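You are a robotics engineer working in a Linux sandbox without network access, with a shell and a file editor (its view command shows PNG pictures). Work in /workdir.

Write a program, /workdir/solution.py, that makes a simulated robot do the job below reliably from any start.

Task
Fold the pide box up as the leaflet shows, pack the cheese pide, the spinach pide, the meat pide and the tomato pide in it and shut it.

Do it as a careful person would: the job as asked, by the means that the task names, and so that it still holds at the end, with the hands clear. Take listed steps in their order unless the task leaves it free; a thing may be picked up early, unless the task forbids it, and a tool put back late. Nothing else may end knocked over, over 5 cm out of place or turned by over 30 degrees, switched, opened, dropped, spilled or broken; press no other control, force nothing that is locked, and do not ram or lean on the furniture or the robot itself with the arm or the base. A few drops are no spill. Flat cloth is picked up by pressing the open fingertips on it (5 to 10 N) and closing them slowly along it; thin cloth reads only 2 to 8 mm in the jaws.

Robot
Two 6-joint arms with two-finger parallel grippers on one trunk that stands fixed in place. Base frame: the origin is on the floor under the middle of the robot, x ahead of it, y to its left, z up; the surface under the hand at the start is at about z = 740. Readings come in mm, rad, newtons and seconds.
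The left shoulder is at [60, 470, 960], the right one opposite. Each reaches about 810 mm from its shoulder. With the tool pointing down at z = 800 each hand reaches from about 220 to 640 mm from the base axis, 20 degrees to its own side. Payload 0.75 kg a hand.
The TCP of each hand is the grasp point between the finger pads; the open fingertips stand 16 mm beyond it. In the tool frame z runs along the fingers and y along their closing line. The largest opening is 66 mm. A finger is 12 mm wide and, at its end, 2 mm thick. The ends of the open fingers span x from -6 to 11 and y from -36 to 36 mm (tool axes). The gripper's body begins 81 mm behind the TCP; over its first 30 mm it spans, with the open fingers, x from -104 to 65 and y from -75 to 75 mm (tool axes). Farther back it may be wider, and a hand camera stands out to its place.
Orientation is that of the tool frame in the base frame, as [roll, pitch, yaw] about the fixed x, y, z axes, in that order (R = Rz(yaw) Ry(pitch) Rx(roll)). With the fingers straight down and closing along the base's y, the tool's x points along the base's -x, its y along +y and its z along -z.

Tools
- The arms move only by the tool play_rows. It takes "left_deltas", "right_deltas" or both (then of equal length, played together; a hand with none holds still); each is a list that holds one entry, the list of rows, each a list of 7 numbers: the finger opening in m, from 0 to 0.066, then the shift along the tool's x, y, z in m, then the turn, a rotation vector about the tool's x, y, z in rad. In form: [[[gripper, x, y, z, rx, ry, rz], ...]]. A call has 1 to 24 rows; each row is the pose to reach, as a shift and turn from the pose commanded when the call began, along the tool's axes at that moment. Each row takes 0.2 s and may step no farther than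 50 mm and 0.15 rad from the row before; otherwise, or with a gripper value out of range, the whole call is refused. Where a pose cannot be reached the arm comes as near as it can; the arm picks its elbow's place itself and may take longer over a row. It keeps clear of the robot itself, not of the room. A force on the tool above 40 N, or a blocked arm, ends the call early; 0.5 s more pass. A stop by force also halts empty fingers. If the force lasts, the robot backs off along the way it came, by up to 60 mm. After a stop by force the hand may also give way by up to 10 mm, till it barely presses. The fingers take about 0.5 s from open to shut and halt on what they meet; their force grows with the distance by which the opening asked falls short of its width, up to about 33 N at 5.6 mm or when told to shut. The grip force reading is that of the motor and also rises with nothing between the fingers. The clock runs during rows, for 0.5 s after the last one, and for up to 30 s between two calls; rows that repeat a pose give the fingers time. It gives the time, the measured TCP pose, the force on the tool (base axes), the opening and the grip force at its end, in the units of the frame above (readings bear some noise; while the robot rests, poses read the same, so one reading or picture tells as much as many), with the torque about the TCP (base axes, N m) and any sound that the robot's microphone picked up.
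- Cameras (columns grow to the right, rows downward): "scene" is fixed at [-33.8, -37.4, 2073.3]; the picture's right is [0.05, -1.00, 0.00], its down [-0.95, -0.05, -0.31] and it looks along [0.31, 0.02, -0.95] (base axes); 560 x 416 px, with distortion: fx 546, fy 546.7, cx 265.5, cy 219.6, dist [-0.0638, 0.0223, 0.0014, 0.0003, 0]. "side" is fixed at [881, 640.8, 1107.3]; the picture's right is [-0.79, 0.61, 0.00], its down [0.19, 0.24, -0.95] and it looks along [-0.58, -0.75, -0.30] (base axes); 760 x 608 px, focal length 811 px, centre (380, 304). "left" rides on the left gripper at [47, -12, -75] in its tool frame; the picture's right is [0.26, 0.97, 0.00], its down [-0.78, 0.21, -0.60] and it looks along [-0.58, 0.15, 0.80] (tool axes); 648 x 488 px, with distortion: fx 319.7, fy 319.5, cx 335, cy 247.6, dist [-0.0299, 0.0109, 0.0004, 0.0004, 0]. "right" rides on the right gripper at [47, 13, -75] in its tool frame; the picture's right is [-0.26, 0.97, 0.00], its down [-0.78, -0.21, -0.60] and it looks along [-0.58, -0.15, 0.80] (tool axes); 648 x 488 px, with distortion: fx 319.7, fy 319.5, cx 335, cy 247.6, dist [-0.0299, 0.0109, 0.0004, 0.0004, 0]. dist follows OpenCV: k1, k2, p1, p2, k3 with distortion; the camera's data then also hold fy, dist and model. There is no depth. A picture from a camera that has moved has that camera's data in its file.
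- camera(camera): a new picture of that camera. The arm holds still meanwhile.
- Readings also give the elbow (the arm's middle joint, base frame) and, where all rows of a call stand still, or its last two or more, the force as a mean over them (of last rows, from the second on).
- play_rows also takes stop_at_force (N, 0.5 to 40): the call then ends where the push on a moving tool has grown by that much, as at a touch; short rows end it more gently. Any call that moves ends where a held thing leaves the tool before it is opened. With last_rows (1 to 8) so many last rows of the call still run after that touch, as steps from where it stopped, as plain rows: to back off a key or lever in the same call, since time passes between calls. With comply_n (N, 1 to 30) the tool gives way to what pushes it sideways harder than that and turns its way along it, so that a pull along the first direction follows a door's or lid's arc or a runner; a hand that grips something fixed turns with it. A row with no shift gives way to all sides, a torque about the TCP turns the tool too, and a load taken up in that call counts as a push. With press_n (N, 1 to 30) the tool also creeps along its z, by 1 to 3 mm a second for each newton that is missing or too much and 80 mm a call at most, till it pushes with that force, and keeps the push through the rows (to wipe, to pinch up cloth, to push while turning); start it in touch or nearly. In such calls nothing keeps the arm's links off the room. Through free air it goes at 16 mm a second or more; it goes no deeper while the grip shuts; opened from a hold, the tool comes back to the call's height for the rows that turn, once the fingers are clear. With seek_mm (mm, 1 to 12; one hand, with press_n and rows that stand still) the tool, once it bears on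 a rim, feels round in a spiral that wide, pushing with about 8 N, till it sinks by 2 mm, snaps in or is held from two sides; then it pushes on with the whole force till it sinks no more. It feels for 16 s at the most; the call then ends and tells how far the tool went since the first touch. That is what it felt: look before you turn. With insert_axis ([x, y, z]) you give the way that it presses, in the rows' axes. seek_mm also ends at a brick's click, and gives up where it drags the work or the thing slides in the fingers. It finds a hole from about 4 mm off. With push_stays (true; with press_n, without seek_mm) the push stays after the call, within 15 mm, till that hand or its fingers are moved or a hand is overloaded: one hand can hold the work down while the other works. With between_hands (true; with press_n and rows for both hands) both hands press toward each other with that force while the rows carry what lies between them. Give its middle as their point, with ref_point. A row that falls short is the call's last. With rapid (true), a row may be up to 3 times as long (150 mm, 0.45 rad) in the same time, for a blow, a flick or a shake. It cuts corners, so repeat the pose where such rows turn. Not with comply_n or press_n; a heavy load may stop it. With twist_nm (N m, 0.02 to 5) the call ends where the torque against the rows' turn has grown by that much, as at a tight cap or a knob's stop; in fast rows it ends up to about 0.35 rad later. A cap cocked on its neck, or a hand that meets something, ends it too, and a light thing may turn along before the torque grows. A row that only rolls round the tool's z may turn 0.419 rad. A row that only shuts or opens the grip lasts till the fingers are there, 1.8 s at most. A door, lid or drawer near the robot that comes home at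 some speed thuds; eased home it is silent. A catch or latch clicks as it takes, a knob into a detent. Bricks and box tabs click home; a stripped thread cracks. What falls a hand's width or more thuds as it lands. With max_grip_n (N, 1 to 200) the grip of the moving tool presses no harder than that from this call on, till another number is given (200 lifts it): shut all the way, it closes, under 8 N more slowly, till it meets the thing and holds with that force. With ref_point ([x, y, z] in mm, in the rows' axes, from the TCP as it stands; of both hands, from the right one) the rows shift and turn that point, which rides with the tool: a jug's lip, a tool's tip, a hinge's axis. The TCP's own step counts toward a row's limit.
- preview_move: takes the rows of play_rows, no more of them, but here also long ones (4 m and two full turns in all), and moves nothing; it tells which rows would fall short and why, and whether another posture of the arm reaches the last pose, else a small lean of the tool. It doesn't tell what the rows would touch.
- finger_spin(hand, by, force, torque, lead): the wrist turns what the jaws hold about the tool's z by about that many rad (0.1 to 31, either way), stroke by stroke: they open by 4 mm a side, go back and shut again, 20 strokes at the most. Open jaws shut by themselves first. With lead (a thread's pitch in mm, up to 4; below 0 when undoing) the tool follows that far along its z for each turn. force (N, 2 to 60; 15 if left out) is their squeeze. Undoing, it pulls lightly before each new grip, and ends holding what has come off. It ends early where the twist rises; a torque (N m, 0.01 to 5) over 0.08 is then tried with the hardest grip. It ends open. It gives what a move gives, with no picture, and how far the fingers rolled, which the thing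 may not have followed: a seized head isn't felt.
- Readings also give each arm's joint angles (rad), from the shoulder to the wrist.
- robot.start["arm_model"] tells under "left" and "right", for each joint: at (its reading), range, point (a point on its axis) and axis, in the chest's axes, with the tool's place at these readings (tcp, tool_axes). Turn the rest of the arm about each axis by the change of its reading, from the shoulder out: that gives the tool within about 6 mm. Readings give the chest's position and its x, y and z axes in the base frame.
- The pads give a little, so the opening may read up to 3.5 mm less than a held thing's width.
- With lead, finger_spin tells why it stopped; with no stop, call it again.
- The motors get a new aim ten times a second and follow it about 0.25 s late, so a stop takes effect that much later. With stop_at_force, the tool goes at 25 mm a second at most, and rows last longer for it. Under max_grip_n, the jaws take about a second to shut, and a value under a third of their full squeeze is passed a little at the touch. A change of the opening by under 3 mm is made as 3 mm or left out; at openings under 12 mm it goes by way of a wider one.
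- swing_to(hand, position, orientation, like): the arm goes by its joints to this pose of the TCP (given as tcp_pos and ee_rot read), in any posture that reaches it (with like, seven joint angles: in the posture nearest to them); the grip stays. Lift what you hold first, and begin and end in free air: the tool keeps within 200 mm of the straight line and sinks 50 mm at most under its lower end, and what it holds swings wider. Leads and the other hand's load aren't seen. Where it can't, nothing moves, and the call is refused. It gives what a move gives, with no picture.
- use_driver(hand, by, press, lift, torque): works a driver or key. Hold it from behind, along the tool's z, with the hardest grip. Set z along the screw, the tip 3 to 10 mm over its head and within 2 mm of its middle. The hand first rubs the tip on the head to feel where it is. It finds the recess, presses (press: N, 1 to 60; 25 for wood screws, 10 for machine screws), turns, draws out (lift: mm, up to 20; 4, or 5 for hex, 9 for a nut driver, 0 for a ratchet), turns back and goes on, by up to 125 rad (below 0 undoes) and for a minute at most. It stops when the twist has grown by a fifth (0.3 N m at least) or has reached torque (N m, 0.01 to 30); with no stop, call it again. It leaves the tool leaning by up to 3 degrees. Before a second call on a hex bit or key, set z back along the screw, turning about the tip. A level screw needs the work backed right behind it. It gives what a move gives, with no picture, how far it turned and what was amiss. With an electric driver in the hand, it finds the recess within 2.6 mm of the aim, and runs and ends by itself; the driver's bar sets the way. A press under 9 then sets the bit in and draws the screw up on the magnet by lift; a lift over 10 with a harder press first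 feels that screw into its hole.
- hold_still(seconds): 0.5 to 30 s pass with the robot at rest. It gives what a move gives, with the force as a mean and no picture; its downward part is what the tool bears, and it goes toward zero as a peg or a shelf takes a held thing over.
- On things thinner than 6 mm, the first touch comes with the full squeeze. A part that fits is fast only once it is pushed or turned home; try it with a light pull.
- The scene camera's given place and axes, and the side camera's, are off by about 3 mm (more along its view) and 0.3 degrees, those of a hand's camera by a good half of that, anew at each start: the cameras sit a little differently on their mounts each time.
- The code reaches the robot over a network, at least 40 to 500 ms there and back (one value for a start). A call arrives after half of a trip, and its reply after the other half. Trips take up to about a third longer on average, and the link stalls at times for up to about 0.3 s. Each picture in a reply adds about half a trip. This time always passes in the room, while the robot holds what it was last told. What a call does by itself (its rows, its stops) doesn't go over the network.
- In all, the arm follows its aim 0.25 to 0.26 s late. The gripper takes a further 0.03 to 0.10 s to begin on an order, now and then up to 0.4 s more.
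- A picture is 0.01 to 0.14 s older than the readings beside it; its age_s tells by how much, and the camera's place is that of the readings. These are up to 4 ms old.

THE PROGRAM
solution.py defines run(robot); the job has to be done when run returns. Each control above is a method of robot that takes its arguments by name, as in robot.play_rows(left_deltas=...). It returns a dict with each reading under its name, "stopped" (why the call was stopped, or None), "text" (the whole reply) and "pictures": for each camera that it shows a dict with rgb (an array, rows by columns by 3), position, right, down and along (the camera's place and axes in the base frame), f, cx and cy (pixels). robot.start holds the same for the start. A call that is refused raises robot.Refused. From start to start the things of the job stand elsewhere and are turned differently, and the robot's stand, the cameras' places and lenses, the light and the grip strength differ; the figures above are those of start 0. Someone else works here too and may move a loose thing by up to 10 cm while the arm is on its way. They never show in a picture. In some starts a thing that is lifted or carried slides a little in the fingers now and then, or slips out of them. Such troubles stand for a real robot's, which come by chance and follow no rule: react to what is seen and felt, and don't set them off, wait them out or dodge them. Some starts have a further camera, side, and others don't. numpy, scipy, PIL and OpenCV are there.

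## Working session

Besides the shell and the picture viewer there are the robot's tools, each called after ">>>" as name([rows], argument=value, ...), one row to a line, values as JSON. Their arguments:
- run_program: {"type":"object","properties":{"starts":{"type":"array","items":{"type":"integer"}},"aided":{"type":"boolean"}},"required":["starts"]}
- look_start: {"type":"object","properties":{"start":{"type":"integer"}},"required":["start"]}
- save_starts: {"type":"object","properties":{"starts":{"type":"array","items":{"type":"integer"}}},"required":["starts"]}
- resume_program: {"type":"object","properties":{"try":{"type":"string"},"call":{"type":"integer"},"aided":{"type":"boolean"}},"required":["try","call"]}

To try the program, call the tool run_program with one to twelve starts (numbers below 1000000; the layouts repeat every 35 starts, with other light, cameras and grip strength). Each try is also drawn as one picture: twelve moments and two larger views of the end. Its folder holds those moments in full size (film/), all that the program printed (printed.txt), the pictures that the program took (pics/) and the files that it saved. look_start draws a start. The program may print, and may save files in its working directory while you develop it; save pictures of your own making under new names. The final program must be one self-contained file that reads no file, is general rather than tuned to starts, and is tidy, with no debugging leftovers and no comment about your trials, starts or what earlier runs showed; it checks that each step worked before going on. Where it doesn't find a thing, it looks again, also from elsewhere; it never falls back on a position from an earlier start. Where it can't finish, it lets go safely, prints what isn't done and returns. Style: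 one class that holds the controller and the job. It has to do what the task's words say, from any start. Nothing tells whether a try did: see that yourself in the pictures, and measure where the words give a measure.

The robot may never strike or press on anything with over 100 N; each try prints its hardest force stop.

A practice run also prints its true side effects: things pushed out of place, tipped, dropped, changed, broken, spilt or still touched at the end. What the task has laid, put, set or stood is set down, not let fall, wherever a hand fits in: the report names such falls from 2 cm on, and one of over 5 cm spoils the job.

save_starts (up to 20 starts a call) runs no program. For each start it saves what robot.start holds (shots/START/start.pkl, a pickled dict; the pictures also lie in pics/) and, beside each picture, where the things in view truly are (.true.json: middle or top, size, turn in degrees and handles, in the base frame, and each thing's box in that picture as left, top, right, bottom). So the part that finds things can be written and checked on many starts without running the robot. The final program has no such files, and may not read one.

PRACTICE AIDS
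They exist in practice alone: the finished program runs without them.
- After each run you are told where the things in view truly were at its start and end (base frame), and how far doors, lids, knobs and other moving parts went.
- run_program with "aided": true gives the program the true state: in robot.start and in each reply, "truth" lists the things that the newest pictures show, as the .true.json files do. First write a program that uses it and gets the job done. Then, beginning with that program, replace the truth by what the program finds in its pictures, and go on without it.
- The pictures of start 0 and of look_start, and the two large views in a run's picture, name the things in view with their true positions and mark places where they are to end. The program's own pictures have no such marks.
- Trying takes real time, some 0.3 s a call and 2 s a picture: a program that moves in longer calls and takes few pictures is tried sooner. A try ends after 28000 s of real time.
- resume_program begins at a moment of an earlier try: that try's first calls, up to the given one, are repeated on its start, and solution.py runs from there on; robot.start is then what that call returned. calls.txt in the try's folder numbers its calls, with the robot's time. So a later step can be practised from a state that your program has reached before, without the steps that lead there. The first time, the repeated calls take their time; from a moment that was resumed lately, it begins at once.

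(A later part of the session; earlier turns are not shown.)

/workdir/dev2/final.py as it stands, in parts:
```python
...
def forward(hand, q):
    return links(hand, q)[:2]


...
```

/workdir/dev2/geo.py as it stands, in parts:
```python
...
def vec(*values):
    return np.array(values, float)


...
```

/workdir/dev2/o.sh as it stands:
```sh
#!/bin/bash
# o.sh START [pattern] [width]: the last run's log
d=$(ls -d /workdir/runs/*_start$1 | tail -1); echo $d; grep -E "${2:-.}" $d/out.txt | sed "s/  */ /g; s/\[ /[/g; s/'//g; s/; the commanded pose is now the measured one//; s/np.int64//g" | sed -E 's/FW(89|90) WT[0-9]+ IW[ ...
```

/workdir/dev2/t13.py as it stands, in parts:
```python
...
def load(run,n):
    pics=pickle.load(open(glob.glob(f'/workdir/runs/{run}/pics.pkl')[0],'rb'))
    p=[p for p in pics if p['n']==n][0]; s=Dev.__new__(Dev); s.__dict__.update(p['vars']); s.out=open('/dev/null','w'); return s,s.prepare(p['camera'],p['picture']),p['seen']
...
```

```bash
cd /workdir/dev2; cat > t22.py <<'E'
from dev import *
for st,ns in ((33,range(293,304)),(45,range(294,300))):
    d=glob.glob(f'/workdir/runs/082*_start{st}')[0]
    for m in pickle.load(open(d+'/moves.pkl','rb')):
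        if m['n'] in ns:
            np.set_printoptions(precision=3)
            print(st,m['n'],m['hand'],'aim',m['aim'],'q',m['q'],'cmd',m['cmd'],'P',forward(m['hand'],m['aim'])[0],forward(m['hand'],m['q'])[0])
E
python t22.py; cat dry.py
```

```text
33 293 left aim [-0.454  0.842  1.029 -0.42   1.262  1.129] q [-0.454  0.841  1.03  -0.419  1.262  1.131] cmd [-0.452  0.796  1.011 -0.418  1.27   1.126] P [526.133 156.31  842.652] [526.274 156.545 843.024]
33 295 left aim [-0.462  0.826  1.071 -0.423  1.243  1.15 ] q [-0.461  0.826  1.069 -0.424  1.244  1.15 ] cmd [-0.464  0.781  1.069 -0.427  1.24   1.154] P [518.249 154.861 839.495] [519.019 155.348 839.789]
33 296 left aim [-0.658  1.198  0.339 -0.394  1.502  0.828] q [-0.658  1.056  0.633 -0.397  1.369  0.883] cmd [-0.66   1.05   0.62  -0.4    1.37   0.883] P [504.429  29.803 840.397] [493.78   39.042 836.204]
33 297 left aim [-0.869  0.791  1.16  -0.42   1.041  0.791] q [-0.686  1.201  0.273 -0.394  1.516  0.789] cmd [-0.686  1.194  0.287 -0.395  1.508  0.792] P [373.648 -10.008 833.78 ] [497.951  12.622 859.914]
33 299 left aim [-0.869  0.854  1.179 -0.44   0.966  0.829] q [-1.078  0.658  1.615 -0.384  0.707  0.6  ] cmd [-0.837  0.479  1.886 -0.463  0.798  0.865] P [373.945  -9.913 794.858] [252.514   8.188 777.23 ]
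33 300 left aim [-0.869  0.902  1.18  -0.454  0.921  0.854] q [-0.934  0.983  0.978 -0.389  1.049  0.715] cmd [-0.837  0.522  1.868 -0.477  0.753  0.891] P [374.155  -9.872 768.914] [358.779 -44.524 776.743]
33 302 left aim [-0.793  0.673  1.234 -0.418  1.109  0.845] q [-0.869  0.733  1.19  -0.428  1.093  0.778] cmd [-0.749  0.241  1.914 -0.443  0.96   0.886] P [391.942  29.488 874.902] [363.15   -2.974 856.544]
33 303 left aim [-0.133 -0.493  2.182 -0.015  1.435 -0.19 ] q [-0.693 -0.09   2.597 -0.257  0.648 -0.473] cmd [-0.089 -0.895  2.884 -0.04   1.286 -0.149] P [ 269.523  439.115 1017.292] [202.565 311.751 825.149]
45 294 left aim [-0.23   0.677  1.332 -0.502  1.165  1.532] q [-0.23   0.675  1.332 -0.497  1.166  1.528] cmd [-0.231  0.636  1.315 -0.501  1.173  1.528] P [535.669 267.769 850.451] [535.363 268.525 850.737]
45 296 left aim [-0.234  0.678  1.34  -0.501  1.161  1.549] q [-0.236  0.679  1.342 -0.498  1.157  1.543] cmd [-0.238  0.682  1.34  -0.502  1.16   1.55 ] P [533.093 266.841 847.204] [532.583 266.335 845.884]
45 297 left aim [-0.644  1.208  0.309 -0.472  1.471  0.976] q [-0.648  1.04   0.656 -0.477  1.319  1.054] cmd [-0.648  1.047  0.62  -0.484  1.332  1.05 ] P [510.215  19.347 851.555] [496.489  28.542 846.139]
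45 298 left aim [-0.855  0.798  1.133 -0.497  1.009  0.939] q [-0.662  1.104  0.259 -0.472  1.477  0.944] cmd [-0.662  1.111  0.246 -0.472  1.483  0.941] P [382.602 -23.716 844.194] [511.928   3.631 934.25 ]
"""Runs solution.py against an ideal robot, to catch unreachable poses and typos."""
import sys,runpy,os,pickle
sys.path[:0]=['/workdir/dev2','/workdir/dev']; import dev,util; from geo import *
os.makedirs('/tmp/dry',exist_ok=True); os.chdir('/tmp/dry'); D=dev.Dev
S=int(sys.argv[1]) if len(sys.argv)>1 else 25
def send(s,rows,options):
    for h in rows[0]:
        s.command[h]=rows[-1][h][:2]; q=s.aim[h]; P,R=forward(h,q); j=q*JOINT_SIGN[h]
        s.reply.update({h+'_joint angles':[j[0],j[1],0,*j[2:]],h+'_tcp_pos':P,h+'_ee_rot':Rotation.from_matrix(R).as_euler('xyz'),h+'_finger_gap':max(s.asked[h],36 if s.nowname.startswith('pack') else 8)})
    D.last=s; s.n+=1; s.reply['time_s']+=.9+.2*len(rows)
def find(s): c,y=util.boxpose(util.truth(S)); s.state[BOX]=[*c,y]; return True
D.send=send; D.find_blank=find; D.picture=lambda s,c:{'camera':c}; D.absorb=lambda s,*a,**k:True; D.sight_fingers=D.probe=D.peek=D.status=D.learn=D.was_moved=lambda *a,**k:None
def judge(s,p,g,span):
    for c,a in g[0].items(): s.expect(c,a)
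D.judge=judge; ins=D.insist
def insist(s,name,*a): s.nowname=name; return ins(s,name,*a)
D.insist=insist
def look(s,c,reach=0,span=10):
    for n,i in FOLD.items():
        if s.doubt[i,i]==144 and s.state[i]<15: s.expect(n,17)
    return True
D.look=look
def sight(s,p,kind,middle,half,floor,known=(),glare=False):
    t=util.truth(S)[kind+' pide']; k=s.__dict__.setdefault('cnt',{})
    if floor==TABLE+CARD:
        if kind not in k: return None
        k[kind]+=1; o,B=s.box_frame(); return vec(*(o+B[:,0]*SLOTS[kind][min(k[kind],1)])[:2],s.state[BOX][2])
    if half==(28,28): k[kind]=-1
    return vec(*t['centre'][:2],t['yaw']%180-90)
D.spot_pide=sight; D.match_filling=lambda s,p,k,place,*a:(1,place); D.floor_at=lambda *a:BOARD; D.pides=lambda *a:None; D.redness=lambda *a:1
D.dump=lambda s:print('time',s.reply['time_s'],'calls',s.n)
RANGE={}; chk=D.check
def check(s,h,q,g): RANGE.setdefault((h,s.nowname),[]).append(s.aim[h].copy()); chk(s,h,q,g)
D.check=check
class Rb:
    class Refused(Exception): pass
    def hold_still(s,seconds): D.last.reply['text']='click'; D.last.reply['time_s']+=seconds; return D.last.reply
    start=pickle.load(open(f'/workdir/shots/{S}/start.pkl','rb'))
try: runpy.run_path('/workdir/solution.py')['run'](Rb())
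finally: os.system('grep -E "CHECK|SETB|grip" out.txt')

if len(sys.argv)>2:
    for (h,n),Q in RANGE.items():
        Q=np.array(Q); print(h,n[:24].ljust(24),*(f'q{i+1} {Q[:,i].min():.2f}..{Q[:,i].max():.2f}' for i in range(1,6)))
```

```bash
cd /workdir/dev2; for s in 27 28 31 61 64 23 51 52 39 33 45 37; do ./o.sh $s 'SETBACK' 110 | head -5; done; ./o.sh 37 | sed -n 18,135p | cut -c1-210
```

```text
/workdir/runs/082_start27
[174 402s] SETBACK fold and lock the front wall the tabs have not clicked
/workdir/runs/082_start28
/workdir/runs/082_start31
[304 580s] SETBACK pack the cheese pide the box has been moved
/workdir/runs/082_start61
[302 588s] SETBACK pack the cheese pide the box has been moved
/workdir/runs/082_start64
/workdir/runs/082_start23
[278 533s] SETBACK fold the near wing the near wing is not in the jaws
[294 567s] SETBACK fold the near wing the near wing is not in the jaws
[310 600s] SETBACK fold the near wing the near wing is not in the jaws
[331 648s] SETBACK fold the near wing the near wing is not in the jaws
/workdir/runs/082_start51
[251 477s] SETBACK fold the near wing the near wing is not in the jaws
[267 507s] SETBACK fold the near wing the near wing is not in the jaws
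[284 538s] SETBACK fold the near wing the near wing is not in the jaws
[301 570s] SETBACK fold the near wing the near wing is not in the jaws
/workdir/runs/082_start52
[243 506s] SETBACK fold the near wing the near wing is not in the jaws
[259 541s] SETBACK fold the near wing the near wing is not in the jaws
[275 576s] SETBACK fold the near wing the near wing is not in the jaws
[292 613s] SETBACK fold the near wing the near wing is not in the jaws
/workdir/runs/082_start39
[254 491s] SETBACK fold the near wing stopped in row 3 (left hand): the force on the tool passed its limit at 
[269 516s] SETBACK fold the near wing stopped in row 4 (left hand): the force on the tool passed its limit at 
[284 546s] SETBACK fold the near wing the near wing is not in the jaws
[299 575s] SETBACK fold the near wing the near wing is not in the jaws
/workdir/runs/082_start33
[306 611s] SETBACK pack the cheese pide the tray does not show
[318 636s] SETBACK pack the cheese pide the tray does not show
[330 654s] SETBACK pack the cheese pide the tray does not show
[342 673s] SETBACK pack the cheese pide the tray does not show
/workdir/runs/082_start45
[307 685s] SETBACK pack the cheese pide the tray does not show
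[319 711s] SETBACK pack the cheese pide the tray does not show
[331 732s] SETBACK pack the cheese pide the tray does not show
[343 752s] SETBACK pack the cheese pide the tray does not show
/workdir/runs/082_start37
[61 106s] SETBACK fold the near side and its front ear the box has been moved
[164 284s] SETBACK fold and lock the front wall stopped in row 6 (left hand): the force on the tool passed its
[173 295s] SETBACK fold and lock the front wall the box has been moved
[241 437s] SETBACK fold and lock the front wall the tabs have not clicked
[14 20s] see right ok 65/5 tip [-113.3 -51.9 89.6] moved [2. -0.8 1.6] box [363.9 -110.9 7.2] err [-3.5 12.1 0.2] | true 
[14 20s] see left ok 22/1 tip [13.9 167.1 99.5] moved [-0.8 -1.5 0.4] box [364.3 -113.3 7.3] err [-3.1 9.6 0.4] | true 
[14 20s] see right ok 90/0 tip [-28.8 -40.7 78.6] moved [0.6 -1.5 0.1] box [362.8 -115. 7.6] err [-4.6 7.9 0.7] | true 
[14 20s] MARK calibrate the hands 14
[16 30s] swept [0. 0. 0.]
[17 30s] see left ok 56/1 tip [13.6 183.6 82.1] moved [-3.4 -1.6 -1.3] box [362.6 -115.8 7.6] err [-4.6 7. 0.7] | true 
[18 30s] see right ok 82/0 tip [24.5 -79. 83. ] moved [1.1 0. -0.6] box [362.6 -116. 7.6] err [-4.6 6.9 0.7] | true 
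[22 38s] see scene ok 137/0 box [317.5 -94.2 4.7] err [-4.7 6.2 0.7] | true 
[23 38s] see left ok 53/1 tip [13.3 189.3 22.9] moved [-1.3 0.2 0.1] box [317.9 -94.3 4.6] err [-3.8 5.9 0.6] | true 
[24 38s] see right ok 51/0 tip [7.7 -74.1 13.6] moved [1.3 -0.7 0.6] box [317.1 -94.3 4.4] err [-4.5 5.9 0.5] | true 
[26 39s] see scene ok 139/0 box [308.8 -90.7 3.6] err [-5.2 5.6 0.5] | true 
[27 39s] see left ok 52/1 tip [12.6 190.5 23.4] moved [-1.2 0.1 0.5] box [309.1 -90.7 3.5] err [-4.8 5.6 0.5] | true 
[28 39s] see right ok 51/0 tip [4.3 -73.7 14. ] moved [-0.1 -0.1 -0.1] box [309. -90.8 3.4] err [-4.8 5.3 0.4] | true 
[31 43s] swept [-3. 0. 0.]
[33 47s] RESET time_s: 47.3
left_tcp_pos: [252.5, -73.1, 751.7]
left_ee_rot: [-2.566, 0.091, -3.131]
left_wrist_force: [-1.6, 5.9, 22.9]
left_torque: [0.01, 0.26, -0.18]
left_finger_gap: 0.0
left_grasp_force: 19.2
left_joint angles: [1.185, 0.789, 0.0, 1.557, 0.525, 0.26, 0.696]
left_elbow: [156.0, 234.1, 1128.9]
[33 47s] holds left tip [-49.1 25.8 11.4] err [2.8 -2.1 7.4] rot [-0.5 -0.3 0.2] F [-0.5 2.1 20.2] gap 0.0
[33 47s] MARK holding for far side 33
[35 49s] see right ok 71/0 tip [129.2 -110. 73.4] moved [-1.7 1.5 1.1] box [310.4 -92.4 3.6] err [-3.3 5.2 0.8] | true 
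[37 50s] see right ok 48/0 tip [131.6 -111.6 27.2] moved [1. -0. 1.2] box [309.8 -92.5 3.5] err [-3.9 5.2 0.6] | true 
[38 52s] settle right [0.1 -0.2 -0.6]
[39 53s] heel right tip [131.2 -78.4 3.9] err [0.2 1.1 0.2] rot [0.3 -0.2 0. ] F [4.1 2.2 18.8] gap 66.0
[40 55s] nipped right tip [130.6 -78.7 3.5] err [-0.4 0.3 -0.2] rot [0.2 -0. -0.1] F [4.6 3.4 16.8] gap 64.0
[41 58s] peak right tip [130.4 -83. 4.1] err [-0.6 -1.8 -1. ] rot [0. 0.1 -0.4] F [-3.7 -4.9 19.3] gap 56.7
[42 58s] peek right [313.7 -97.8 2.9] ffe45 
[46 65s] see right ok 104/0 tip [130.1 -122.3 63.6] moved [0.7 2.4 1.2] box [310.4 -95.2 3.5] err [-3.3 2.7 0.6] ffe15 | true ffe15
[48 68s] before edge right tip [137.8 -144.8 3.9] err [-0. 0. -0.3] rot [0.1 0.3 0.2] F [0.4 0.3 -0.6] gap 44.7
[50 72s] pinches far front ear right tip [138.1 -109.1 37.7] err [0.2 0.2 -1.1] rot [-0.2 -0. 0.2] F [2.1 1. -0.2] gap 2.1
[51 76s] pinches far front ear right tip [69.8 -112.4 25.1] err [-1.1 0.1 2.4] rot [0.2 0.3 -0.3] F [-2.2 -3.6 6.4] gap 2.6
[55 99s] pinches far front ear right tip [93.7 -40.2 22.7] err [0.4 -4.6 2.3] rot [-0.5 0.4 1.2] F [-10.2 -10.7 7.9] gap 2.3
[57 104s] RESET time_s: 103.5
left_tcp_pos: [252.5, -75.0, 751.9]
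left_ee_rot: [-2.561, 0.092, -3.13]
left_wrist_force: [0.3, 2.4, 17.9]
left_torque: [-0.05, 0.11, 0.03]
left_finger_gap: 0.0
left_grasp_force: 19.4
left_joint angles: [1.187, 0.792, 0.0, 1.555, 0.536, 0.253, 0.688]
left_elbow: [156.0, 232.9, 1128.0]
[57 104s] lost command left [-1.2 142.2 21.7 -207.2 -159.2 220.6]
[58 104s] judge [(55), (9)]
[58 104s] see right ok 39/2 tip [59.9 -85.1 77.9] moved [1.6 -0.2 0.2] box [309.5 -94.9 3.2] err [-4.3 4.9 0.9] fs83 ffe80 | true fs83 ffe80
[59 104s] see left BAD 42/9 tip [-49.3 27.5 10.9] moved [-0.1 0.1 -0.6] box [309.3 -94.7 3.3] err [-4.5 5. 0.9] fs82 ffe80 | true fs83 ffe80
[59 104s] MARK fold the far side and its front ear 59
[60 106s] lost command left [-6.4 21.7 -133. 81.1 221.5 -76.3]
[61 106s] swept [-3. 21. -1.5]
[61 106s] see scene ok 130/2 box [305.5 -76.9 1.4] err [-5.3 4.6 0.2] fs84 ffe79 | true fs83 ffe80
[61 106s] SETBACK fold the near side and its front ear the box has been moved
[67 115s] swept [0. 0. 0.]
[68 115s] judge [(249), (229), (228), (226), (232)]
[68 115s] see scene ok 231/1 box [305.3 -76.6 1.5] err [-5.6 4.9 0.3] fs84 ffe79 | true fs83 ffe80
[68 115s] judge [(249), (229), (228), (227), (227)]
[68 115s] see scene ok 231/1 box [305.3 -76.6 1.5] err [-5.6 4.9 0.3] fs84 ffe79 | true fs83 ffe80
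[68 115s] MARK setback 68 68
[70 120s] swept [0. 0. 0.]
[71 120s] see left ok 48/1 tip [20.1 183. 83.9] moved [-0.1 -0.7 0.4] box [305.4 -76.7 1.5] err [-5.3 4.9 0.3] fs84 ffe79 | true fs83 ffe80
[72 120s] see right ok 63/0 tip [21.9 -76.5 84.1] moved [-0.3 0.3 -0.7] box [305.6 -76.9 1.6] err [-5.2 4.7 0.3] fs84 ffe80 | true fs83 ffe80
[76 126s] see scene ok 190/2 box [343. -81.8 4.1] err [-5. 4.9 0.4] ns3 fs84 ffe79 | true fs83 ffe80
[77 126s] see left ok 45/0 tip [22.9 183.6 22.3] moved [-0.8 0.9 -1.7] box [343.1 -82. 4.1] err [-4.9 4.6 0.3] ns3 fs84 ffe79 | true fs83 ffe80
[78 126s] see right ok 43/0 tip [22.4 -78.3 13.7] moved [0.7 0. 0.6] box [343.1 -82. 4.1] err [-4.9 4.7 0.4] ns3 fs84 ffe79 | true fs83 ffe80
[81 130s] swept [3. 0. 0.]
[83 134s] holds left tip [53.7 26. 11.4] err [1.7 -1.9 7.4] rot [-0.8 -0.2 -0.4] F [-4.3 6.3 18.1] gap 0.0
[83 134s] MARK holding for near side 83
[85 136s] see right ok 70/0 tip [-134.3 -110.1 73.4] moved [-2.6 3.4 -0.4] box [344.2 -84. 4.8] err [-5. 3.9 1.1] ns3 nfe-2 fs84 ffe79 | true fs83 ffe80
[87 137s] see right ok 55/0 tip [-130.7 -112.4 27.9] moved [0.2 0.3 0.1] box [344.2 -84.2 4.7] err [-5. 4. 1.1] ns4 nfe-2 fs84 ffe79 | true fs83 ffe80
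[88 138s] settle right [-1.2 -0.6 -0.8]
[89 139s] settle right [0.5 1.3 0.6]
[91 142s] heel right tip [-131.3 -79.2 4.4] err [-0.2 0.5 -0.2] rot [0.2 -0.2 0.3] F [-0.3 3.5 23.8] gap 65.8
[92 143s] nipped right tip [-130.8 -79.3 4.6] err [0.2 0.2 -0. ] rot [0.1 -0.3 0.1] F [1.7 2.9 20.5] gap 63.2
[93 147s] peak right tip [-131.4 -81.8 5. ] err [-0.5 -0.4 -1.1] rot [-0.2 -0.2 -0. ] F [-3.6 -2.6 20.4] gap 56.4
[94 147s] peek right [349.4 -88.4 3.7] nfe45 fs83 ffe80 
[98 154s] see right ok 55/0 tip [-131. -123.4 65.1] moved [0.4 1.1 0.6] box [346.1 -85.9 4.3] err [-3.7 2.6 0.6] ns2 nfe10 fs84 ffe79 | true nfe14 fs83 ffe80
[100 156s] see right ok 64/0 tip [-132.3 -114.5 71.1] moved [-0.1 -0.6 -0.9] box [345.3 -85.7 4.4] err [-4.5 3.2 0.8] ns2 nfe10 fs84 ffe79 | true nfe14 fs83 ffe80
[102 158s] see right ok 50/0 tip [-130.9 -112.2 28.1] moved [0.3 -0.2 0.2] box [345. -85.7 4.5] err [-4.8 3.2 0.9] nfe11 fs84 ffe79 | true nfe14 fs83 ffe80
[103 159s] settle right [0.1 0.7 -0.1]
[104 161s] heel right tip [-130.5 -79.4 4.7] err [0.5 0.3 0.1] rot [0.1 -0.4 0.1] F [2. 5.9 21.2] gap 66.0
[105 167s] nipped right tip [-130.8 -80.5 4.3] err [0.2 0.5 -0.2] rot [0. -0.3 0.1] F [-1.3 -0.5 20.9] gap 60.3
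[106 170s] peak right tip [-130.5 -80.4 4.5] err [0.3 1.1 -2. ] rot [0.4 -0.5 0.1] F [-1. 1. 16.8] gap 55.4
[107 170s] peek right [349.9 -89.3 3.7] nfe59 fs83 ffe80 
[111 176s] see right ok 57/0 tip [-132.5 -123. 64.3] moved [-0.3 1.4 0.7] box [346.7 -86.8 4.3] err [-3.2 2.4 0.7] nfe25 fs84 ffe79 | true nfe27 fs83 ffe80
[113 179s] before edge right tip [-139.2 -141.1 14.6] err [1.6 0.6 -0.9] rot [0. 0. 0.2] F [0. 1.9 -1.8] gap 45.0
[115 182s] pinches near front ear right tip [-141.7 -110.1 39.6] err [-0.9 -0.4 0.2] rot [0.1 -0.2 0.3] F [-1.5 -1.2 2.4] gap 2.1
[116 186s] pinches near front ear right tip [-72.6 -110. 22.5] err [-1.2 2.2 1. ] rot [0.3 -0.1 -0.2] F [-7.4 1.2 3.2] gap 2.6
[120 210s] pinches near front ear right tip [-92.4 -37.1 21.1] err [1.2 -1.3 2. ] rot [0.3 -0.2 -0.3] F [3.3 2.9 2.9] gap 2.1
[123 215s] judge [(66), (19)]
[123 215s] see right ok 54/4 tip [-56.4 -87.1 76.4] moved [-2.3 0.3 0.6] box [348.1 -86.4 5. ] err [-3. 4. 0.8] ns84 nfe82 fs84 ffe79 | true ns85 nfe80 nbe-9 fs83 ffe80
[124 215s] see left ok 52/1 tip [50.4 28.5 81.5] moved [-1.3 1.2 -2.4] box [349.6 -87. 4.5] err [-1.5 3.4 0.4] ns83 nfe81 fs84 ffe79 | true ns85 nfe80 nbe-9 fs83 ffe80
[124 215s] MARK fold the near side and its front ear 124
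[126 218s] swept [-3. 0. 0.]
[128 222s] holds left tip [-9.4 68.7 9.7] err [0.6 -1.2 5.7] rot [-0.6 -0.5 -0.6] F [-4.1 7.4 25.1] gap 0.0
[128 222s] MARK holding for front 128
[130 224s] see right ok 42/0 tip [26.2 -168.2 70.2] moved [-0.1 2.1 -0.3] box [348.8 -88.8 4.5] err [-3.3 3.4 0.4] ns85 nfe82 fs84 ffe80 | true ns85 nbe-9 fs83 ffe80
[132 225s] see right ok 38/0 tip [28.3 -162.8 25.9] moved [0.2 0.1 0.2] box [348.7 -88.9 4.5] err [-3.3 3.5 0.5] ns85 nfe83 fs84 ffe80 | true ns85 nfe80 nbe-9 ffe80
[133 226s] settle right [-0.1 1. 0.4]
[134 228s] heel right tip [28.8 -135.9 2.3] err [0.7 0.2 -0.6] rot [0. -0.2 -0. ] F [3.3 1.9 19.7] gap 54.1
[135 229s] nipped right tip [28.3 -136.1 2.2] err [0.3 -0.1 -0.6] rot [-0. -0.1 0. ] F [3. 1.2 18.7] gap 51.2
[136 233s] peak right tip [27.7 -136.2 2.2] err [-0.2 0.3 -1.2] rot [0.3 0.2 -0.2] F [-1.6 -2.6 18.6] gap 46.8
[137 233s] peek right [352.1 -92.8 4.1] WT10 IW42 ns85 nfe80 nbe-9 ffe80 
[141 240s] see right ok 100/0 tip [28.9 -165.3 64.4] moved [1.2 3.7 1.2] box [349.4 -92.3 4.4] err [-3. 0.9 0.3] IW18 ns85 nfe83 fs84 ffe80 | true IW17 ns85 nbe-9 fs83 ffe76
[143 243s] before edge right tip [29.2 -189.8 3.4] err [1.2 -0.1 0.8] rot [-0. 0. 0.] F [-0.1 0.7 0.4] gap 44.7
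[145 247s] pinches inner wall right tip [26.6 -154.4 55.8] err [-1.4 -4.3 -2.4] rot [-0.4 -0.1 0.2] F [-1.7 -6.2 1.7] gap 2.1
[146 250s] hemmed right tip [26.2 -110.2 43.8] err [-1.8 1.9 -4.6] rot [0.6 0.5 0.3] F [0.1 -2.6 2. ] gap 2.1
[147 250s] peek right [352.7 -93.4 3.9] FW16 WT12 IW107 ns85 nfe80 nbe-9 fs83 ffe76 
[148 254s] pinches inner wall right tip [26.1 -73. 77.7] err [-1.6 -2.3 -0.3] rot [-0.5 0.8 -0.4] F [-8.4 -10.1 3. ] gap 2.1
[150 257s] peek right [352.8 -93.8 4. ] FW34 IW54 ns82 nbe-9 fs79 ffe80 
[150 257s] MARK creased front 150
[157 273s] rolled right tip [36.7 -60.3 29.1] err [0.4 9. 15. ] rot [1.1 -1. 0.4] F [-9.4 -5.3 19.5] gap 24.2
[158 273s] peek right [353. -93.7 4. ] ns86 nbe-9 fs86 
[160 278s] squeezed right tip [36.8 -75.9 20.9] err [0.8 2.2 7.3] rot [-0. -0.2 0.4] F [-6.2 -7.8 13.2] gap 9.6
[161 278s] peek right [353. -93.8 4.1] FW91 WT59 IW121 ns88 nbe-9 fs88 
[163 282s] lost command left [0.6 18.1 4.6 0.3 0.5 -7.3]
```

```bash
cd /workdir/dev2; grep -h '!!' /workdir/runs/082_start37/out.txt | cut -c1-420; ./o.sh 37 | sed -n '/163 282s/,$p' | grep -v "^left_\|^right_\|^l$" | cut -c1-210; grep -n "WORK_PLACE\|SLOTS\|PARKED" geo.py
```

```text
[164 284s]    !! stopped in row 6 (left hand): the force on the tool passed its limit at 46 N (the readings are from after the stop); the commanded pose is now the measured one []
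[169 290s]    !! stopped in row 4 (left hand): the force on the tool passed its limit at 47 N (the readings are from after the stop); the commanded pose is now the measured one []
[172 295s]    !! None ['heard: thud']
[203 339s]    !! stopped in row 6 (right hand): the held thing left the tool; the commanded pose is now the measured one []
[255 465s]    !! stopped in row 2 (left hand): the force on the tool passed its limit at 44 N (the readings are from after the stop); the commanded pose is now the measured one []
[163 282s] lost command left [0.6 18.1 4.6 0.3 0.5 -7.3]
[164 284s] !! stopped in row 6 (left hand): the force on the tool passed its limit at 46 N (the readings are from after the stop) []
[164 284s] RESET stopped in row 6 (left hand): the force on the tool passed its limit at 46 N (the readings are from after the stop)
[164 284s] SETBACK fold and lock the front wall stopped in row 6 (left hand): the force on the tool passed its limit at 46 N (the readings are from after the stop)
[169 290s] !! stopped in row 4 (left hand): the force on the tool passed its limit at 47 N (the readings are from after the stop) []
[169 290s] RESET stopped in row 4 (left hand): the force on the tool passed its limit at 47 N (the readings are from after the stop)
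[170 290s] swept [-30. -21. -6.]
[170 290s] see scene BAD 152/92 box [315.5 -101. 1.4] err [-6.7 -20.5 0.2] FW33 IW48 nfe78 fs84 ffe80 | true BW-14 ns88 nbe-9 fs88
[171 290s] judge [(-104), (-85), (-101), (-297), (-396)]
[171 290s] see scene BAD 59/72 box [363.4 -82.5 10.9] err [40.5 -1.6 9.7] FW6 WT6 IW54 ns63 nfe103 fs84 ffe80 | true BW-14 ns88 nbe-9 fs88
[171 290s] judge [(-60), (-93), (-39), (-70), (-113)]
[171 290s] see scene BAD 45/42 box [340. -78.8 4.9] err [17.2 2.1 3.7] FW-5 WT5 IW32 ns80 nfe88 fs84 ffe80 | true BW-14 ns88 nbe-9 fs88
[171 290s] MARK setback 171 171
[172 295s] !! None [heard: thud]
[173 295s] swept [-15. -33. -4.5]
[173 295s] see scene ok 226/38 box [333. -122.5 -0.5] err [-6.3 3.5 -0.1] WT5 IW30 ns88 nfe81 fs84 ffe80 | true IW72 BW-6 LID4 ns85 nbe-9 fs84 ffe82
[173 295s] SETBACK fold and lock the front wall the box has been moved
[179 304s] swept [0. -3. 0.]
[180 304s] judge [(204), (184), (183), (377), (-50)]
[180 304s] see scene ok 393/8 box [333.5 -122.9 -0.4] err [-5.7 3.3 0.1] FW49 WT13 IW49 ns88 nfe81 fs84 ffe80 | true FW50 WT32 IW72 ns85 nfe83 fs84 ffe82
[180 304s] judge [(439), (192), (399), (418), (422)]
[180 304s] see scene ok 421/1 box [333.6 -122.9 -0.4] err [-5.7 3.4 0.1] FW48 WT16 IW56 ns87 nfe81 fs84 ffe80 | true FW50 WT32 IW72 ns85 nfe83 fs84 ffe82
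[180 304s] MARK setback 180 180
[182 310s] swept [0. 0. 0.]
[183 310s] see left ok 42/2 tip [21.1 183.9 83.9] moved [-1. 0.2 -0.1] box [333.9 -122.9 -0.3] err [-5.2 3.2 0.1] FW48 WT16 IW56 ns87 nfe81 fs84 ffe80 | true FW50 WT32 IW72 BW-6 LID4 nfe83 f
[184 310s] see right ok 41/1 tip [21.7 1.6 82.1] moved [-2.9 -0.5 -1.1] box [333.7 -123.2 -0.6] err [-5.4 2.9 -0.1] FW48 WT16 IW56 ns87 nfe81 fs84 ffe80 | true FW50 WT32 IW72 BW-6 LID4 nfe83
[188 316s] see scene ok 267/1 box [345.9 -88.1 3.3] err [-5.3 1.4 0.1] FW47 WT17 IW57 ns88 nfe81 fs84 ffe80 | true FW45 WT32 IW72 fs84 ffe81
[189 316s] see left ok 48/0 tip [14.8 194. 22.7] moved [-1.3 -1. 0.5] box [346.1 -87.4 3.1] err [-5. 1.8 -0.1] FW47 WT17 IW57 ns87 nfe81 fs84 ffe80 | true FW45 WT32 IW72 fs84 ffe81
[190 316s] see right ok 26/0 tip [26. 7.6 15.3] moved [0.3 0.2 0.4] box [346.1 -87.4 3.1] err [-5. 1.8 -0.1] FW47 WT17 IW57 ns87 nfe81 fs84 ffe80 | true FW45 WT32 IW72 fs84 ffe81
[192 318s] see scene ok 241/0 box [344.2 -82.4 4. ] err [-5.4 1.5 -0.1] FW46 WT18 IW57 ns88 nfe81 fs84 ffe80 | true FW45 WT32 IW71 fs84 ffe81
[193 318s] see left ok 49/1 tip [11.9 197.6 22.9] moved [-0.7 -0.8 0.4] box [344.5 -81.9 3.9] err [-5.1 1.7 -0.2] FW46 WT18 IW57 ns87 nfe81 fs84 ffe80 | true FW45 WT32 IW71 fs84 ffe81
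[194 318s] see right ok 25/0 tip [26.2 8.1 15.3] moved [0.1 0.1 0.1] box [344.5 -81.9 3.9] err [-5.1 1.6 -0.2] FW46 WT18 IW57 ns87 nfe81 fs84 ffe80 | true FW45 WT32 IW71 fs84 ffe81
[197 323s] swept [0. 0. 0.]
[199 328s] holds left tip [-8.4 68.1 12.5] err [1.5 -1.8 8.5] rot [-0.6 -0.4 -0.2] F [1.5 -1.7 21.3] gap 0.0
[199 328s] MARK holding for front 199
[203 339s] !! stopped in row 6 (right hand): the held thing left the tool []
[203 339s] RESET stopped in row 6 (right hand): the held thing left the tool
[208 346s] rolled right tip [38.7 -71.1 23.9] err [2.6 2. 9.6] rot [0.7 -0.7 0.5] F [-6.1 -8.5 8.1] gap 16.9
[209 346s] peek right [352.5 -85.4 4.4] nbe-9 fs87 
[210 348s] squeezed right tip [39.2 -78.1 23.3] err [3.2 0. 9.7] rot [0.3 -0.3 0.6] F [-6.6 -11.5 9.9] gap 9.4
[211 348s] peek right [352.8 -84.8 4.4] FW91 WT59 IW121 nbe-9 fs88 
[214 352s] RESET time_s: 352.4
[214 352s] lost command left [51. -162.4 332.9 -71.4 153.3 132.3]
[215 353s] RESET time_s: 353.2
[236 426s] pulling right tip [35.5 -75.8 27.2] err [-5. -0.4 -2. ] rot [-0.1 0.7 0.1] F [-0.1 0.5 0.4] gap 9.4
[236 426s] pressing left tip [-80.4 -31.2 68.3] err [-0.4 65.8 14.4] rot [0.3 -0.2 0.1] F [1.1 -6. -1.8] gap 0.0
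[237 426s] peek right [350.9 -81.7 3.4] ns88 nbe-8 fs88 1
[241 437s] RESET time_s: 437.2
[241 437s] lost command left [-1.5 174.2 -33.4 -122.2 108.3 148. ]
[241 437s] SETBACK fold and lock the front wall the tabs have not clicked
[246 446s] lost command left [-61.9 48.9 -222.3 29.7 219.6 -34.1]
[247 446s] swept [0. 9. 0.]
[248 446s] judge [(419), (159), (400), (402), (405)]
[248 446s] see scene ok 399/0 box [344.3 -75.7 3.6] err [-5.2 3.3 -0.1] FW50 WT20 IW56 ns87 nfe81 fs84 ffe80 | true FW52 WT34 IW72 LID3 ns85 nfe84 fs84 ffe83
[248 446s] judge [(418), (173), (348), (399), (398)]
[248 446s] see scene ok 398/0 box [344.3 -75.7 3.6] err [-5.2 3.4 -0.1] FW50 WT22 IW58 ns87 nfe81 fs84 ffe80 | true FW52 WT34 IW72 LID3 ns85 nfe84 fs84 ffe83
[248 446s] MARK setback 248 248
[250 452s] swept [0. 0. 0.]
[252 457s] holds left tip [-9.2 68.5 12.6] err [0.8 -1.5 8.6] rot [-0.3 -0.3 -0.2] F [-1.4 4.1 26.9] gap 0.0
[252 457s] MARK holding for front 252
[255 465s] !! stopped in row 2 (left hand): the force on the tool passed its limit at 44 N (the readings are from after the stop) []
[255 465s] RESET stopped in row 2 (left hand): the force on the tool passed its limit at 44 N (the readings are from after the stop)
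[256 466s] SETBACK fold and lock the front wall stopped in row 2 (left hand): the force on the tool passed its limit at 44 N (the readings are from after the stop)
[262 474s] swept [-114. 114. 3.]
[262 474s] see scene BAD 0/269 box [230.3 38.3 6.6] err [-63.8 -378.5 5.8] FW50 WT22 IW58 ns87 nfe81 fs84 ffe80 | true FW50 IW67 BW-10 LID-2 ns83 nfe82 nbe-8 fs82 ffe81
[263 474s] judge [(-1070), (-844), (-1086), (-1086), (-1152)]
[263 474s] see scene BAD 0/422 box [344.3 -75.7 3.6] err [51.1 -493.2 2.9] WT22 IW58 ns87 nfe81 fs84 ffe80 | true FW50 IW67 BW-10 LID-2 ns83 nfe82 nbe-8 fs82 ffe80
[263 474s] judge [(-824), (-844), (-844), (-844), (-1086)]
[263 474s] see scene BAD 0/422 box [344.3 -75.7 3.6] err [51.1 -493.2 2.9] WT22 IW58 ns87 nfe81 fs84 ffe80 | true FW50 IW67 BW-10 LID-2 ns83 nfe82 nbe-8 fs82 ffe80
[263 474s] MARK setback 263 263
[263 474s] MARK end 263
322:WORK_PLACE = {FAR: vec(308, -90, 3), NEAR: vec(345, -80, 4.5)}
323:REAR_WORK_PLACE = vec(332, -15, 0)
324:PARKED = {'left': (vec(270, 440, 1020), DOWN, 66), 'right': (vec(270, -400, 980), DOWN, 66)}
329:SLOTS = {'cheese': (30, 76), 'spinach': (-10, -76), 'meat': (-5, 33), 'tomato': (-21, -21)}
```

```bash
cd /workdir/dev2; cat > t23.py <<'E'
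from dev import *
import re
def G_(g): return np.array([[x*(1-t)+X*t,y*(g/2+2+20*t),16-62*t] for t in np.linspace(0,1,8) for x,X in ((-1,-27),(10,21)) for y in (-1,1)]+[[x,y,z] for x in (-104,-55) for y in (-22,22) for z in (-98,-135)]+[[x,y,z] for x in (45,65) for y in (-24,24) for z in (-76,-95)]+[[x,y,z] for x in (-30,14) for y in (-max(52,42+g/2),max(52,42+g/2)) for z in (-70,-105)]+[[5,y*(g/2+40),-45] for y in (-1,1)])
def clear(P,R,g):
    G=G_(g)@R.T+P; d=np.hypot(np.clip(G[:,0]-178,0,None),np.clip(G[:,2]-838,0,None)); i=d.argmin(); return d[i],G_(g)[i],G[i]
if __name__=='__main__':
  for f in sorted(glob.glob('/workdir/runs/082*/out.txt')):
    t=open(f).read()
    for m in re.finditer(r'\[(\d+) \d+s\]\s+RESET time_s.*\nleft_tcp_pos: (.*)\nleft_ee_rot: (.*)\n.*\n.*\nleft_finger_gap: (.*)\n.*\nleft_joint angles: (.*)',t):
        P=vec(*eval(m[2])); R=Rotation.from_euler('xyz',eval(m[3])).as_matrix()
        print(f[-20:-8],m[1],P,*clear(P,R,float(m[4])),m[5])
E
python t23.py; cat t21.py; sed -n 1,110p geo.py
```

```text
/082_start23 277 [184.  223.5 857.7] 0.944100733775997 [ -4.7 -37.7   7.1] [178.9 254.8 835.7] [0.792, -0.087, 0.0, 2.527, 0.771, 0.654, -3.026]
/082_start23 278 [183.3 221.4 856. ] 0.21534654814382748 [ -4.7 -30.7   7.1] [178.2 246.4 836.9] [0.805, -0.082, 0.0, 2.529, 0.78, 0.637, -3.026]
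/082_start23 293 [184.  216.7 858.3] 1.0382923967242732 [ -4.7 -37.9   7.1] [179.  248.  835.9] [0.815, -0.08, 0.0, 2.517, 0.78, 0.637, -3.014]
/082_start23 294 [182.2 215.3 856.3] 0.0 [ -4.7 -29.4   7.1] [176.9 239.  837.7] [0.82, -0.072, 0.0, 2.517, 0.791, 0.634, -3.019]
/082_start23 309 [184.2 206.8 857.7] 1.4025171494569122 [ -4.7 -37.9   7.1] [179.4 237.9 835. ] [0.834, -0.052, 0.0, 2.492, 0.803, 0.634, -3.025]
/082_start23 310 [183.3 206.2 856.7] 0.1609493743163739 [ -4.7 -29.5   7.1] [178.2 229.9 837.9] [0.84, -0.051, 0.0, 2.494, 0.801, 0.628, -3.016]
/082_start23 325 [185.8 197.5 851.6] 0.39924434716451174 [ -8.4 -40.7  -1.7] [178.4 235.5 836.4] [0.853, -0.009, 0.0, 2.466, 0.815, 0.614, -3.007]
/082_start31 239 [186.2 207.2 866.8] 1.7723421555597838 [ -1.  -34.9  16. ] [179.8 230.6 837. ] [0.827, -0.098, 0.0, 2.508, 0.815, 0.623, -2.913]
/082_start33 297 [497.9  12.5 859.9] 277.7046902576999 [  5.  -57.5 -45. ] [446.6  31.5 908.5] [0.686, 1.201, 0.0, 0.272, 0.393, 1.517, -0.789]
/082_start37 33 [252.5 -73.1 751.7] 1.0229041728381196 [ 65. -24. -95.] [179.  -42.3 838.2] [1.185, 0.789, 0.0, 1.557, 0.525, 0.26, 0.696]
/082_start37 57 [252.5 -75.  751.9] 0.9113629983399062 [ 65. -24. -95.] [178.9 -43.8 838.1] [1.187, 0.792, 0.0, 1.555, 0.536, 0.253, 0.688]
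/082_start37 214 [ 240.2 -103.4  786.7] 0.0 [ 65.  24. -76.] [173.3 -25.8 796.2] [1.155, 0.819, 0.0, 1.716, 2.491, 0.576, -1.218]
/082_start37 215 [ 240.3 -103.7  786.6] 0.0 [ 65.  24. -76.] [173.3 -26.3 796.1] [1.157, 0.82, 0.0, 1.714, 2.491, 0.578, -1.218]
/082_start37 241 [ 239.5 -104.8  782.5] 0.0 [ 65. -24. -76.] [171.6 -48.4 835.3] [1.159, 0.833, 0.0, 1.707, 2.494, 0.579, -1.22]
/082_start45 298 [511.7   3.2 934. ] 309.5466268188143 [  5.  -57.5 -45. ] [457.4  35.2 971.2] [0.661, 1.103, 0.0, 0.26, 0.471, 1.477, -0.944]
/082_start51 250 [182.6 222.3 866.3] 0.3272540915352238 [ -1. -35.  16.] [177.  248.2 838.3] [0.806, -0.101, 0.0, 2.491, 0.688, 0.712, -2.854]
/082_start51 251 [182.5 222.5 865.8] 2.916974504595373 [ -1.  -27.3  16. ] [177.2 241.3 840.9] [0.808, -0.101, 0.0, 2.492, 0.688, 0.709, -2.854]
/082_start51 266 [184.9 217.4 866.4] 1.1528352138055595 [ -1. -35.  16.] [179.2 242.4 837.8] [0.799, -0.091, 0.0, 2.489, 0.735, 0.702, -2.902]
/082_start51 267 [183.9 217.6 865.5] 1.673522476025826 [ -1.  -28.2  16. ] [178.5 236.4 839.6] [0.799, -0.091, 0.0, 2.494, 0.745, 0.696, -2.916]
/082_start51 283 [184.5 213.2 867.3] 0.7965486036197535 [ -1. -35.  16.] [178.6 238.  838.5] [0.806, -0.084, 0.0, 2.482, 0.749, 0.703, -2.908]
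/082_start51 284 [183.5 212.8 865.4] 1.8191586890960405 [ -1.  -27.6  16. ] [178.  231.  839.8] [0.812, -0.077, 0.0, 2.482, 0.752, 0.696, -2.908]
/082_start51 300 [186.1 205.9 864.6] 2.375064886213437 [ -1. -35.  16.] [180.4 230.9 835.8] [0.827, -0.059, 0.0, 2.461, 0.747, 0.684, -2.889]
/082_start51 301 [184.6 205.9 863.9] 1.4872039127519336 [ -1. -27.  16.] [179.4 223.5 838.4] [0.827, -0.059, 0.0, 2.468, 0.763, 0.681, -2.913]
/082_start52 243 [201.1 206.6 846.1] 10.059161083313349 [-12.1 -35.5 -10.6] [187.5 242.8 841.2] [0.785, 0.002, 0.0, 2.492, 0.895, 0.586, -3.051]
/082_start52 259 [203.6 200.5 851.1] 15.168355600516936 [-12.1 -35.6 -10.6] [191.2 237.1 845.4] [0.792, 0.0, 0.0, 2.471, 0.887, 0.597, -3.065]
/082_start52 275 [204.6 196.7 850.9] 15.996715190811077 [-12.1 -35.8 -10.6] [192.2 233.5 845.3] [0.799, 0.012, 0.0, 2.457, 0.881, 0.599, -3.053]
/082_start52 292 [205.2 192.2 851.3] 16.993844465683754 [-12.1 -35.6 -10.6] [193.3 229.  845.5] [0.805, 0.023, 0.0, 2.443, 0.888, 0.6, -3.061]
import sys,pickle,glob,json; sys.path[:0]=['.','/workdir/dev']
from dev import *
class E(Eyes):
    def view(s,p,state=None): return told_view(p)
    def open_view(s,p): return np.ones(p['rgb'].shape[:2])
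    def cardness(s,p): pass
e=E(); e.cast={'right':vec(0,0)}
for d in sorted(glob.glob('/workdir/runs/081*')):
  for f in sorted(glob.glob(d+'/pics/[345]*_right.json')):
    p=json.load(open(f)); 
    if not (abs(p['along'][0]-.58)<.08 and abs(p['along'][2]+.8)<.06 and abs(p['position'][2]-980)<15): continue
    p['rgb']=cv2.imread(f[:-4]+'png')[...,::-1]; p['camera']='right'
    rgb=cv2.GaussianBlur(p['rgb'].astype(np.float32),(0,0),.8)+4; p['warmth'],p['yellowness'],p['light']=np.log(rgb[...,0]/rgb[...,1]),np.log(rgb[...,1]/rgb[...,2]),rgb.mean(2)
    known=[]; print(f[22:38],end=' ')
    for k in FILLINGS:
        _,q=e.match_filling(p,k,vec(p['position'][0]+115,p['position'][1]-13),(100,50),3,743,range(-90,90,10),known); l,q=e.match_filling(p,k,q,(8,8),1,743,q[2]+np.arange(-7,8),known)
        if l>LIKENESS: known.append(q)
        print(k[:2],f'{l:.2f}',int(q[0]-p['position'][0]-115),end='  ')
    print()
import re
from collections import namedtuple
from contextlib import suppress

import cv2
import numpy as np
from scipy.ndimage import map_coordinates
from scipy.spatial.transform import Rotation

HANDS = ('left', 'right')
NEAR, FAR = -1, 1
TABLE = 740.0
CARD = 2.9
UP = np.array([0.0, 0.0, 1.0])
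DOWN = np.diag([-1.0, 1.0, -1.0])
NO_LOAD = np.zeros(6)


def vec(*values):
    return np.array(values, float)


def unit(v):
    return v / np.linalg.norm(v, axis=-1, keepdims=True)


def turn(vector):
    return cv2.Rodrigues(np.asarray(vector, float))[0]


def rotvec(matrix):
    return Rotation.from_matrix(matrix).as_rotvec()


def about(axis, degrees):
    return turn(np.eye(3)['xyz'.index(axis)] * np.radians(degrees))


def cos_sin(degrees):
    return np.cos(np.radians(degrees)), np.sin(np.radians(degrees))


def steps(first, last, size):
    return np.linspace(first, last, int(np.ceil(abs(last - first) / size)) + 1)[1:]


def tilted(tilt, lean=0, roll=0):
    """Tool axes with the wrist tilted toward -Y and leaned toward +X, after a roll from closing along Y."""
    return about('x', tilt) @ about('y', lean) @ about('z', roll) @ DOWN


def aligned(closing, back):
    """Tool axes that close along one direction, with the wrist as nearly as may be in another."""
    y = unit(np.array(closing, float))
    z = -unit(back - (back @ y) * y)
    return np.c_[np.cross(y, z), y, z]


# The arms

SHOULDER = {'left': vec(60, 470, 960), 'right': vec(60, -470, 960)}
JOINT_SIGN = {'left': vec(-1, 1, 1, -1, 1, -1), 'right': vec(1, 1, 1, 1, 1, 1)}
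UPPER_ARM, FOREARM, WRIST = vec(59.55, 0, 300), 300.0, 199.7
STIFFNESS = vec(170, 280, 330, 60, 150, 15)
FRICTION = vec(0.15, 0.7, 1.2, 0.18, 0.35, 0.02)
STRAIGHTEST, JOINT_LIMITS = 0.62, vec(3.02, 1.21, 3.05, 3.02, 2.18, 3.02)
LOST_COMMAND = np.diag(vec(5, 5, 5, 15, 15, 15) / 1000) ** 2
TIP = vec(4.5, 0, 15.5)
FINGER_EDGE = np.array([(-14.12, 3.27, -25), (-0.65, -0.23, 14.83), (9.51, -0.08, 14.83), (15.45, 12.98, -15)])
STAND = np.array([(-300, -620, 766), (181, 620, 841)])


def gripper_balls(opening):
    """Balls that cover the gripper, in its own axes."""
    balls = [(vec(-80, 0, -118), 36), (vec(55, 0, -85), 16), (vec(30, 0, -92), 12)]
    for k in (-1, 1):
        balls += [(vec(3.5 - depth / 9, k * (opening / 2 + 1 + depth / 5), 13 - depth), 6 + depth * 0.37)
                  for depth in range(0, 70, 10)]
        balls += [(vec(-8, k * y, -88), 28) for y in (10, max(30, opening / 2 + 20))]
    return balls


def links(hand, q):
    """Tool position and axes, and each joint's axis and place."""
    waist = turn([0, 0, q[0]])
    upper = waist @ turn([0, q[1], 0])
    fore = upper @ turn([0, q[2], 0])
    rolled = fore @ turn([0, 0, q[3]])
    tool = rolled @ turn([0, q[4], 0]) @ turn([0, 0, q[5]])
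    shoulder = SHOULDER[hand]
    elbow = shoulder + upper @ UPPER_ARM
    wrist = elbow + fore[:, 2] * FOREARM
    axes = np.array([UP, waist[:, 1], waist[:, 1], fore[:, 2], rolled[:, 1], tool[:, 2]])
    return wrist + tool[:, 2] * WRIST, tool, axes, np.array([shoulder, shoulder, elbow, wrist, wrist, wrist])


def forward(hand, q):
    return links(hand, q)[:2]


def inverse(hand, position, tool, straightest=0.0):
    """Joint angles for a tool pose, or for the nearest one that does not straighten the elbow too far."""
    wrist = position - tool[:, 2] * WRIST - SHOULDER[hand]
    upper, crook = np.linalg.norm(UPPER_ARM), np.arctan2(UPPER_ARM[0], UPPER_ARM[2])
    bend = np.arccos(np.clip((wrist @ wrist - upper ** 2 - FOREARM ** 2) / (2 * upper * FOREARM), -1, 1))
    bend, waist = max(bend, straightest - crook), np.arctan2(wrist[1], wrist[0])
    lift = (np.arctan2(np.hypot(*wrist[:2]), wrist[2]) - crook
            - np.arctan2(FOREARM * np.sin(bend), upper + FOREARM * np.cos(bend)))
    rest = (turn([0, 0, waist]) @ turn([0, lift + bend + crook, 0])).T @ tool
    return vec(waist, lift, bend + crook, np.arctan2(rest[1, 2], rest[0, 2]),
```

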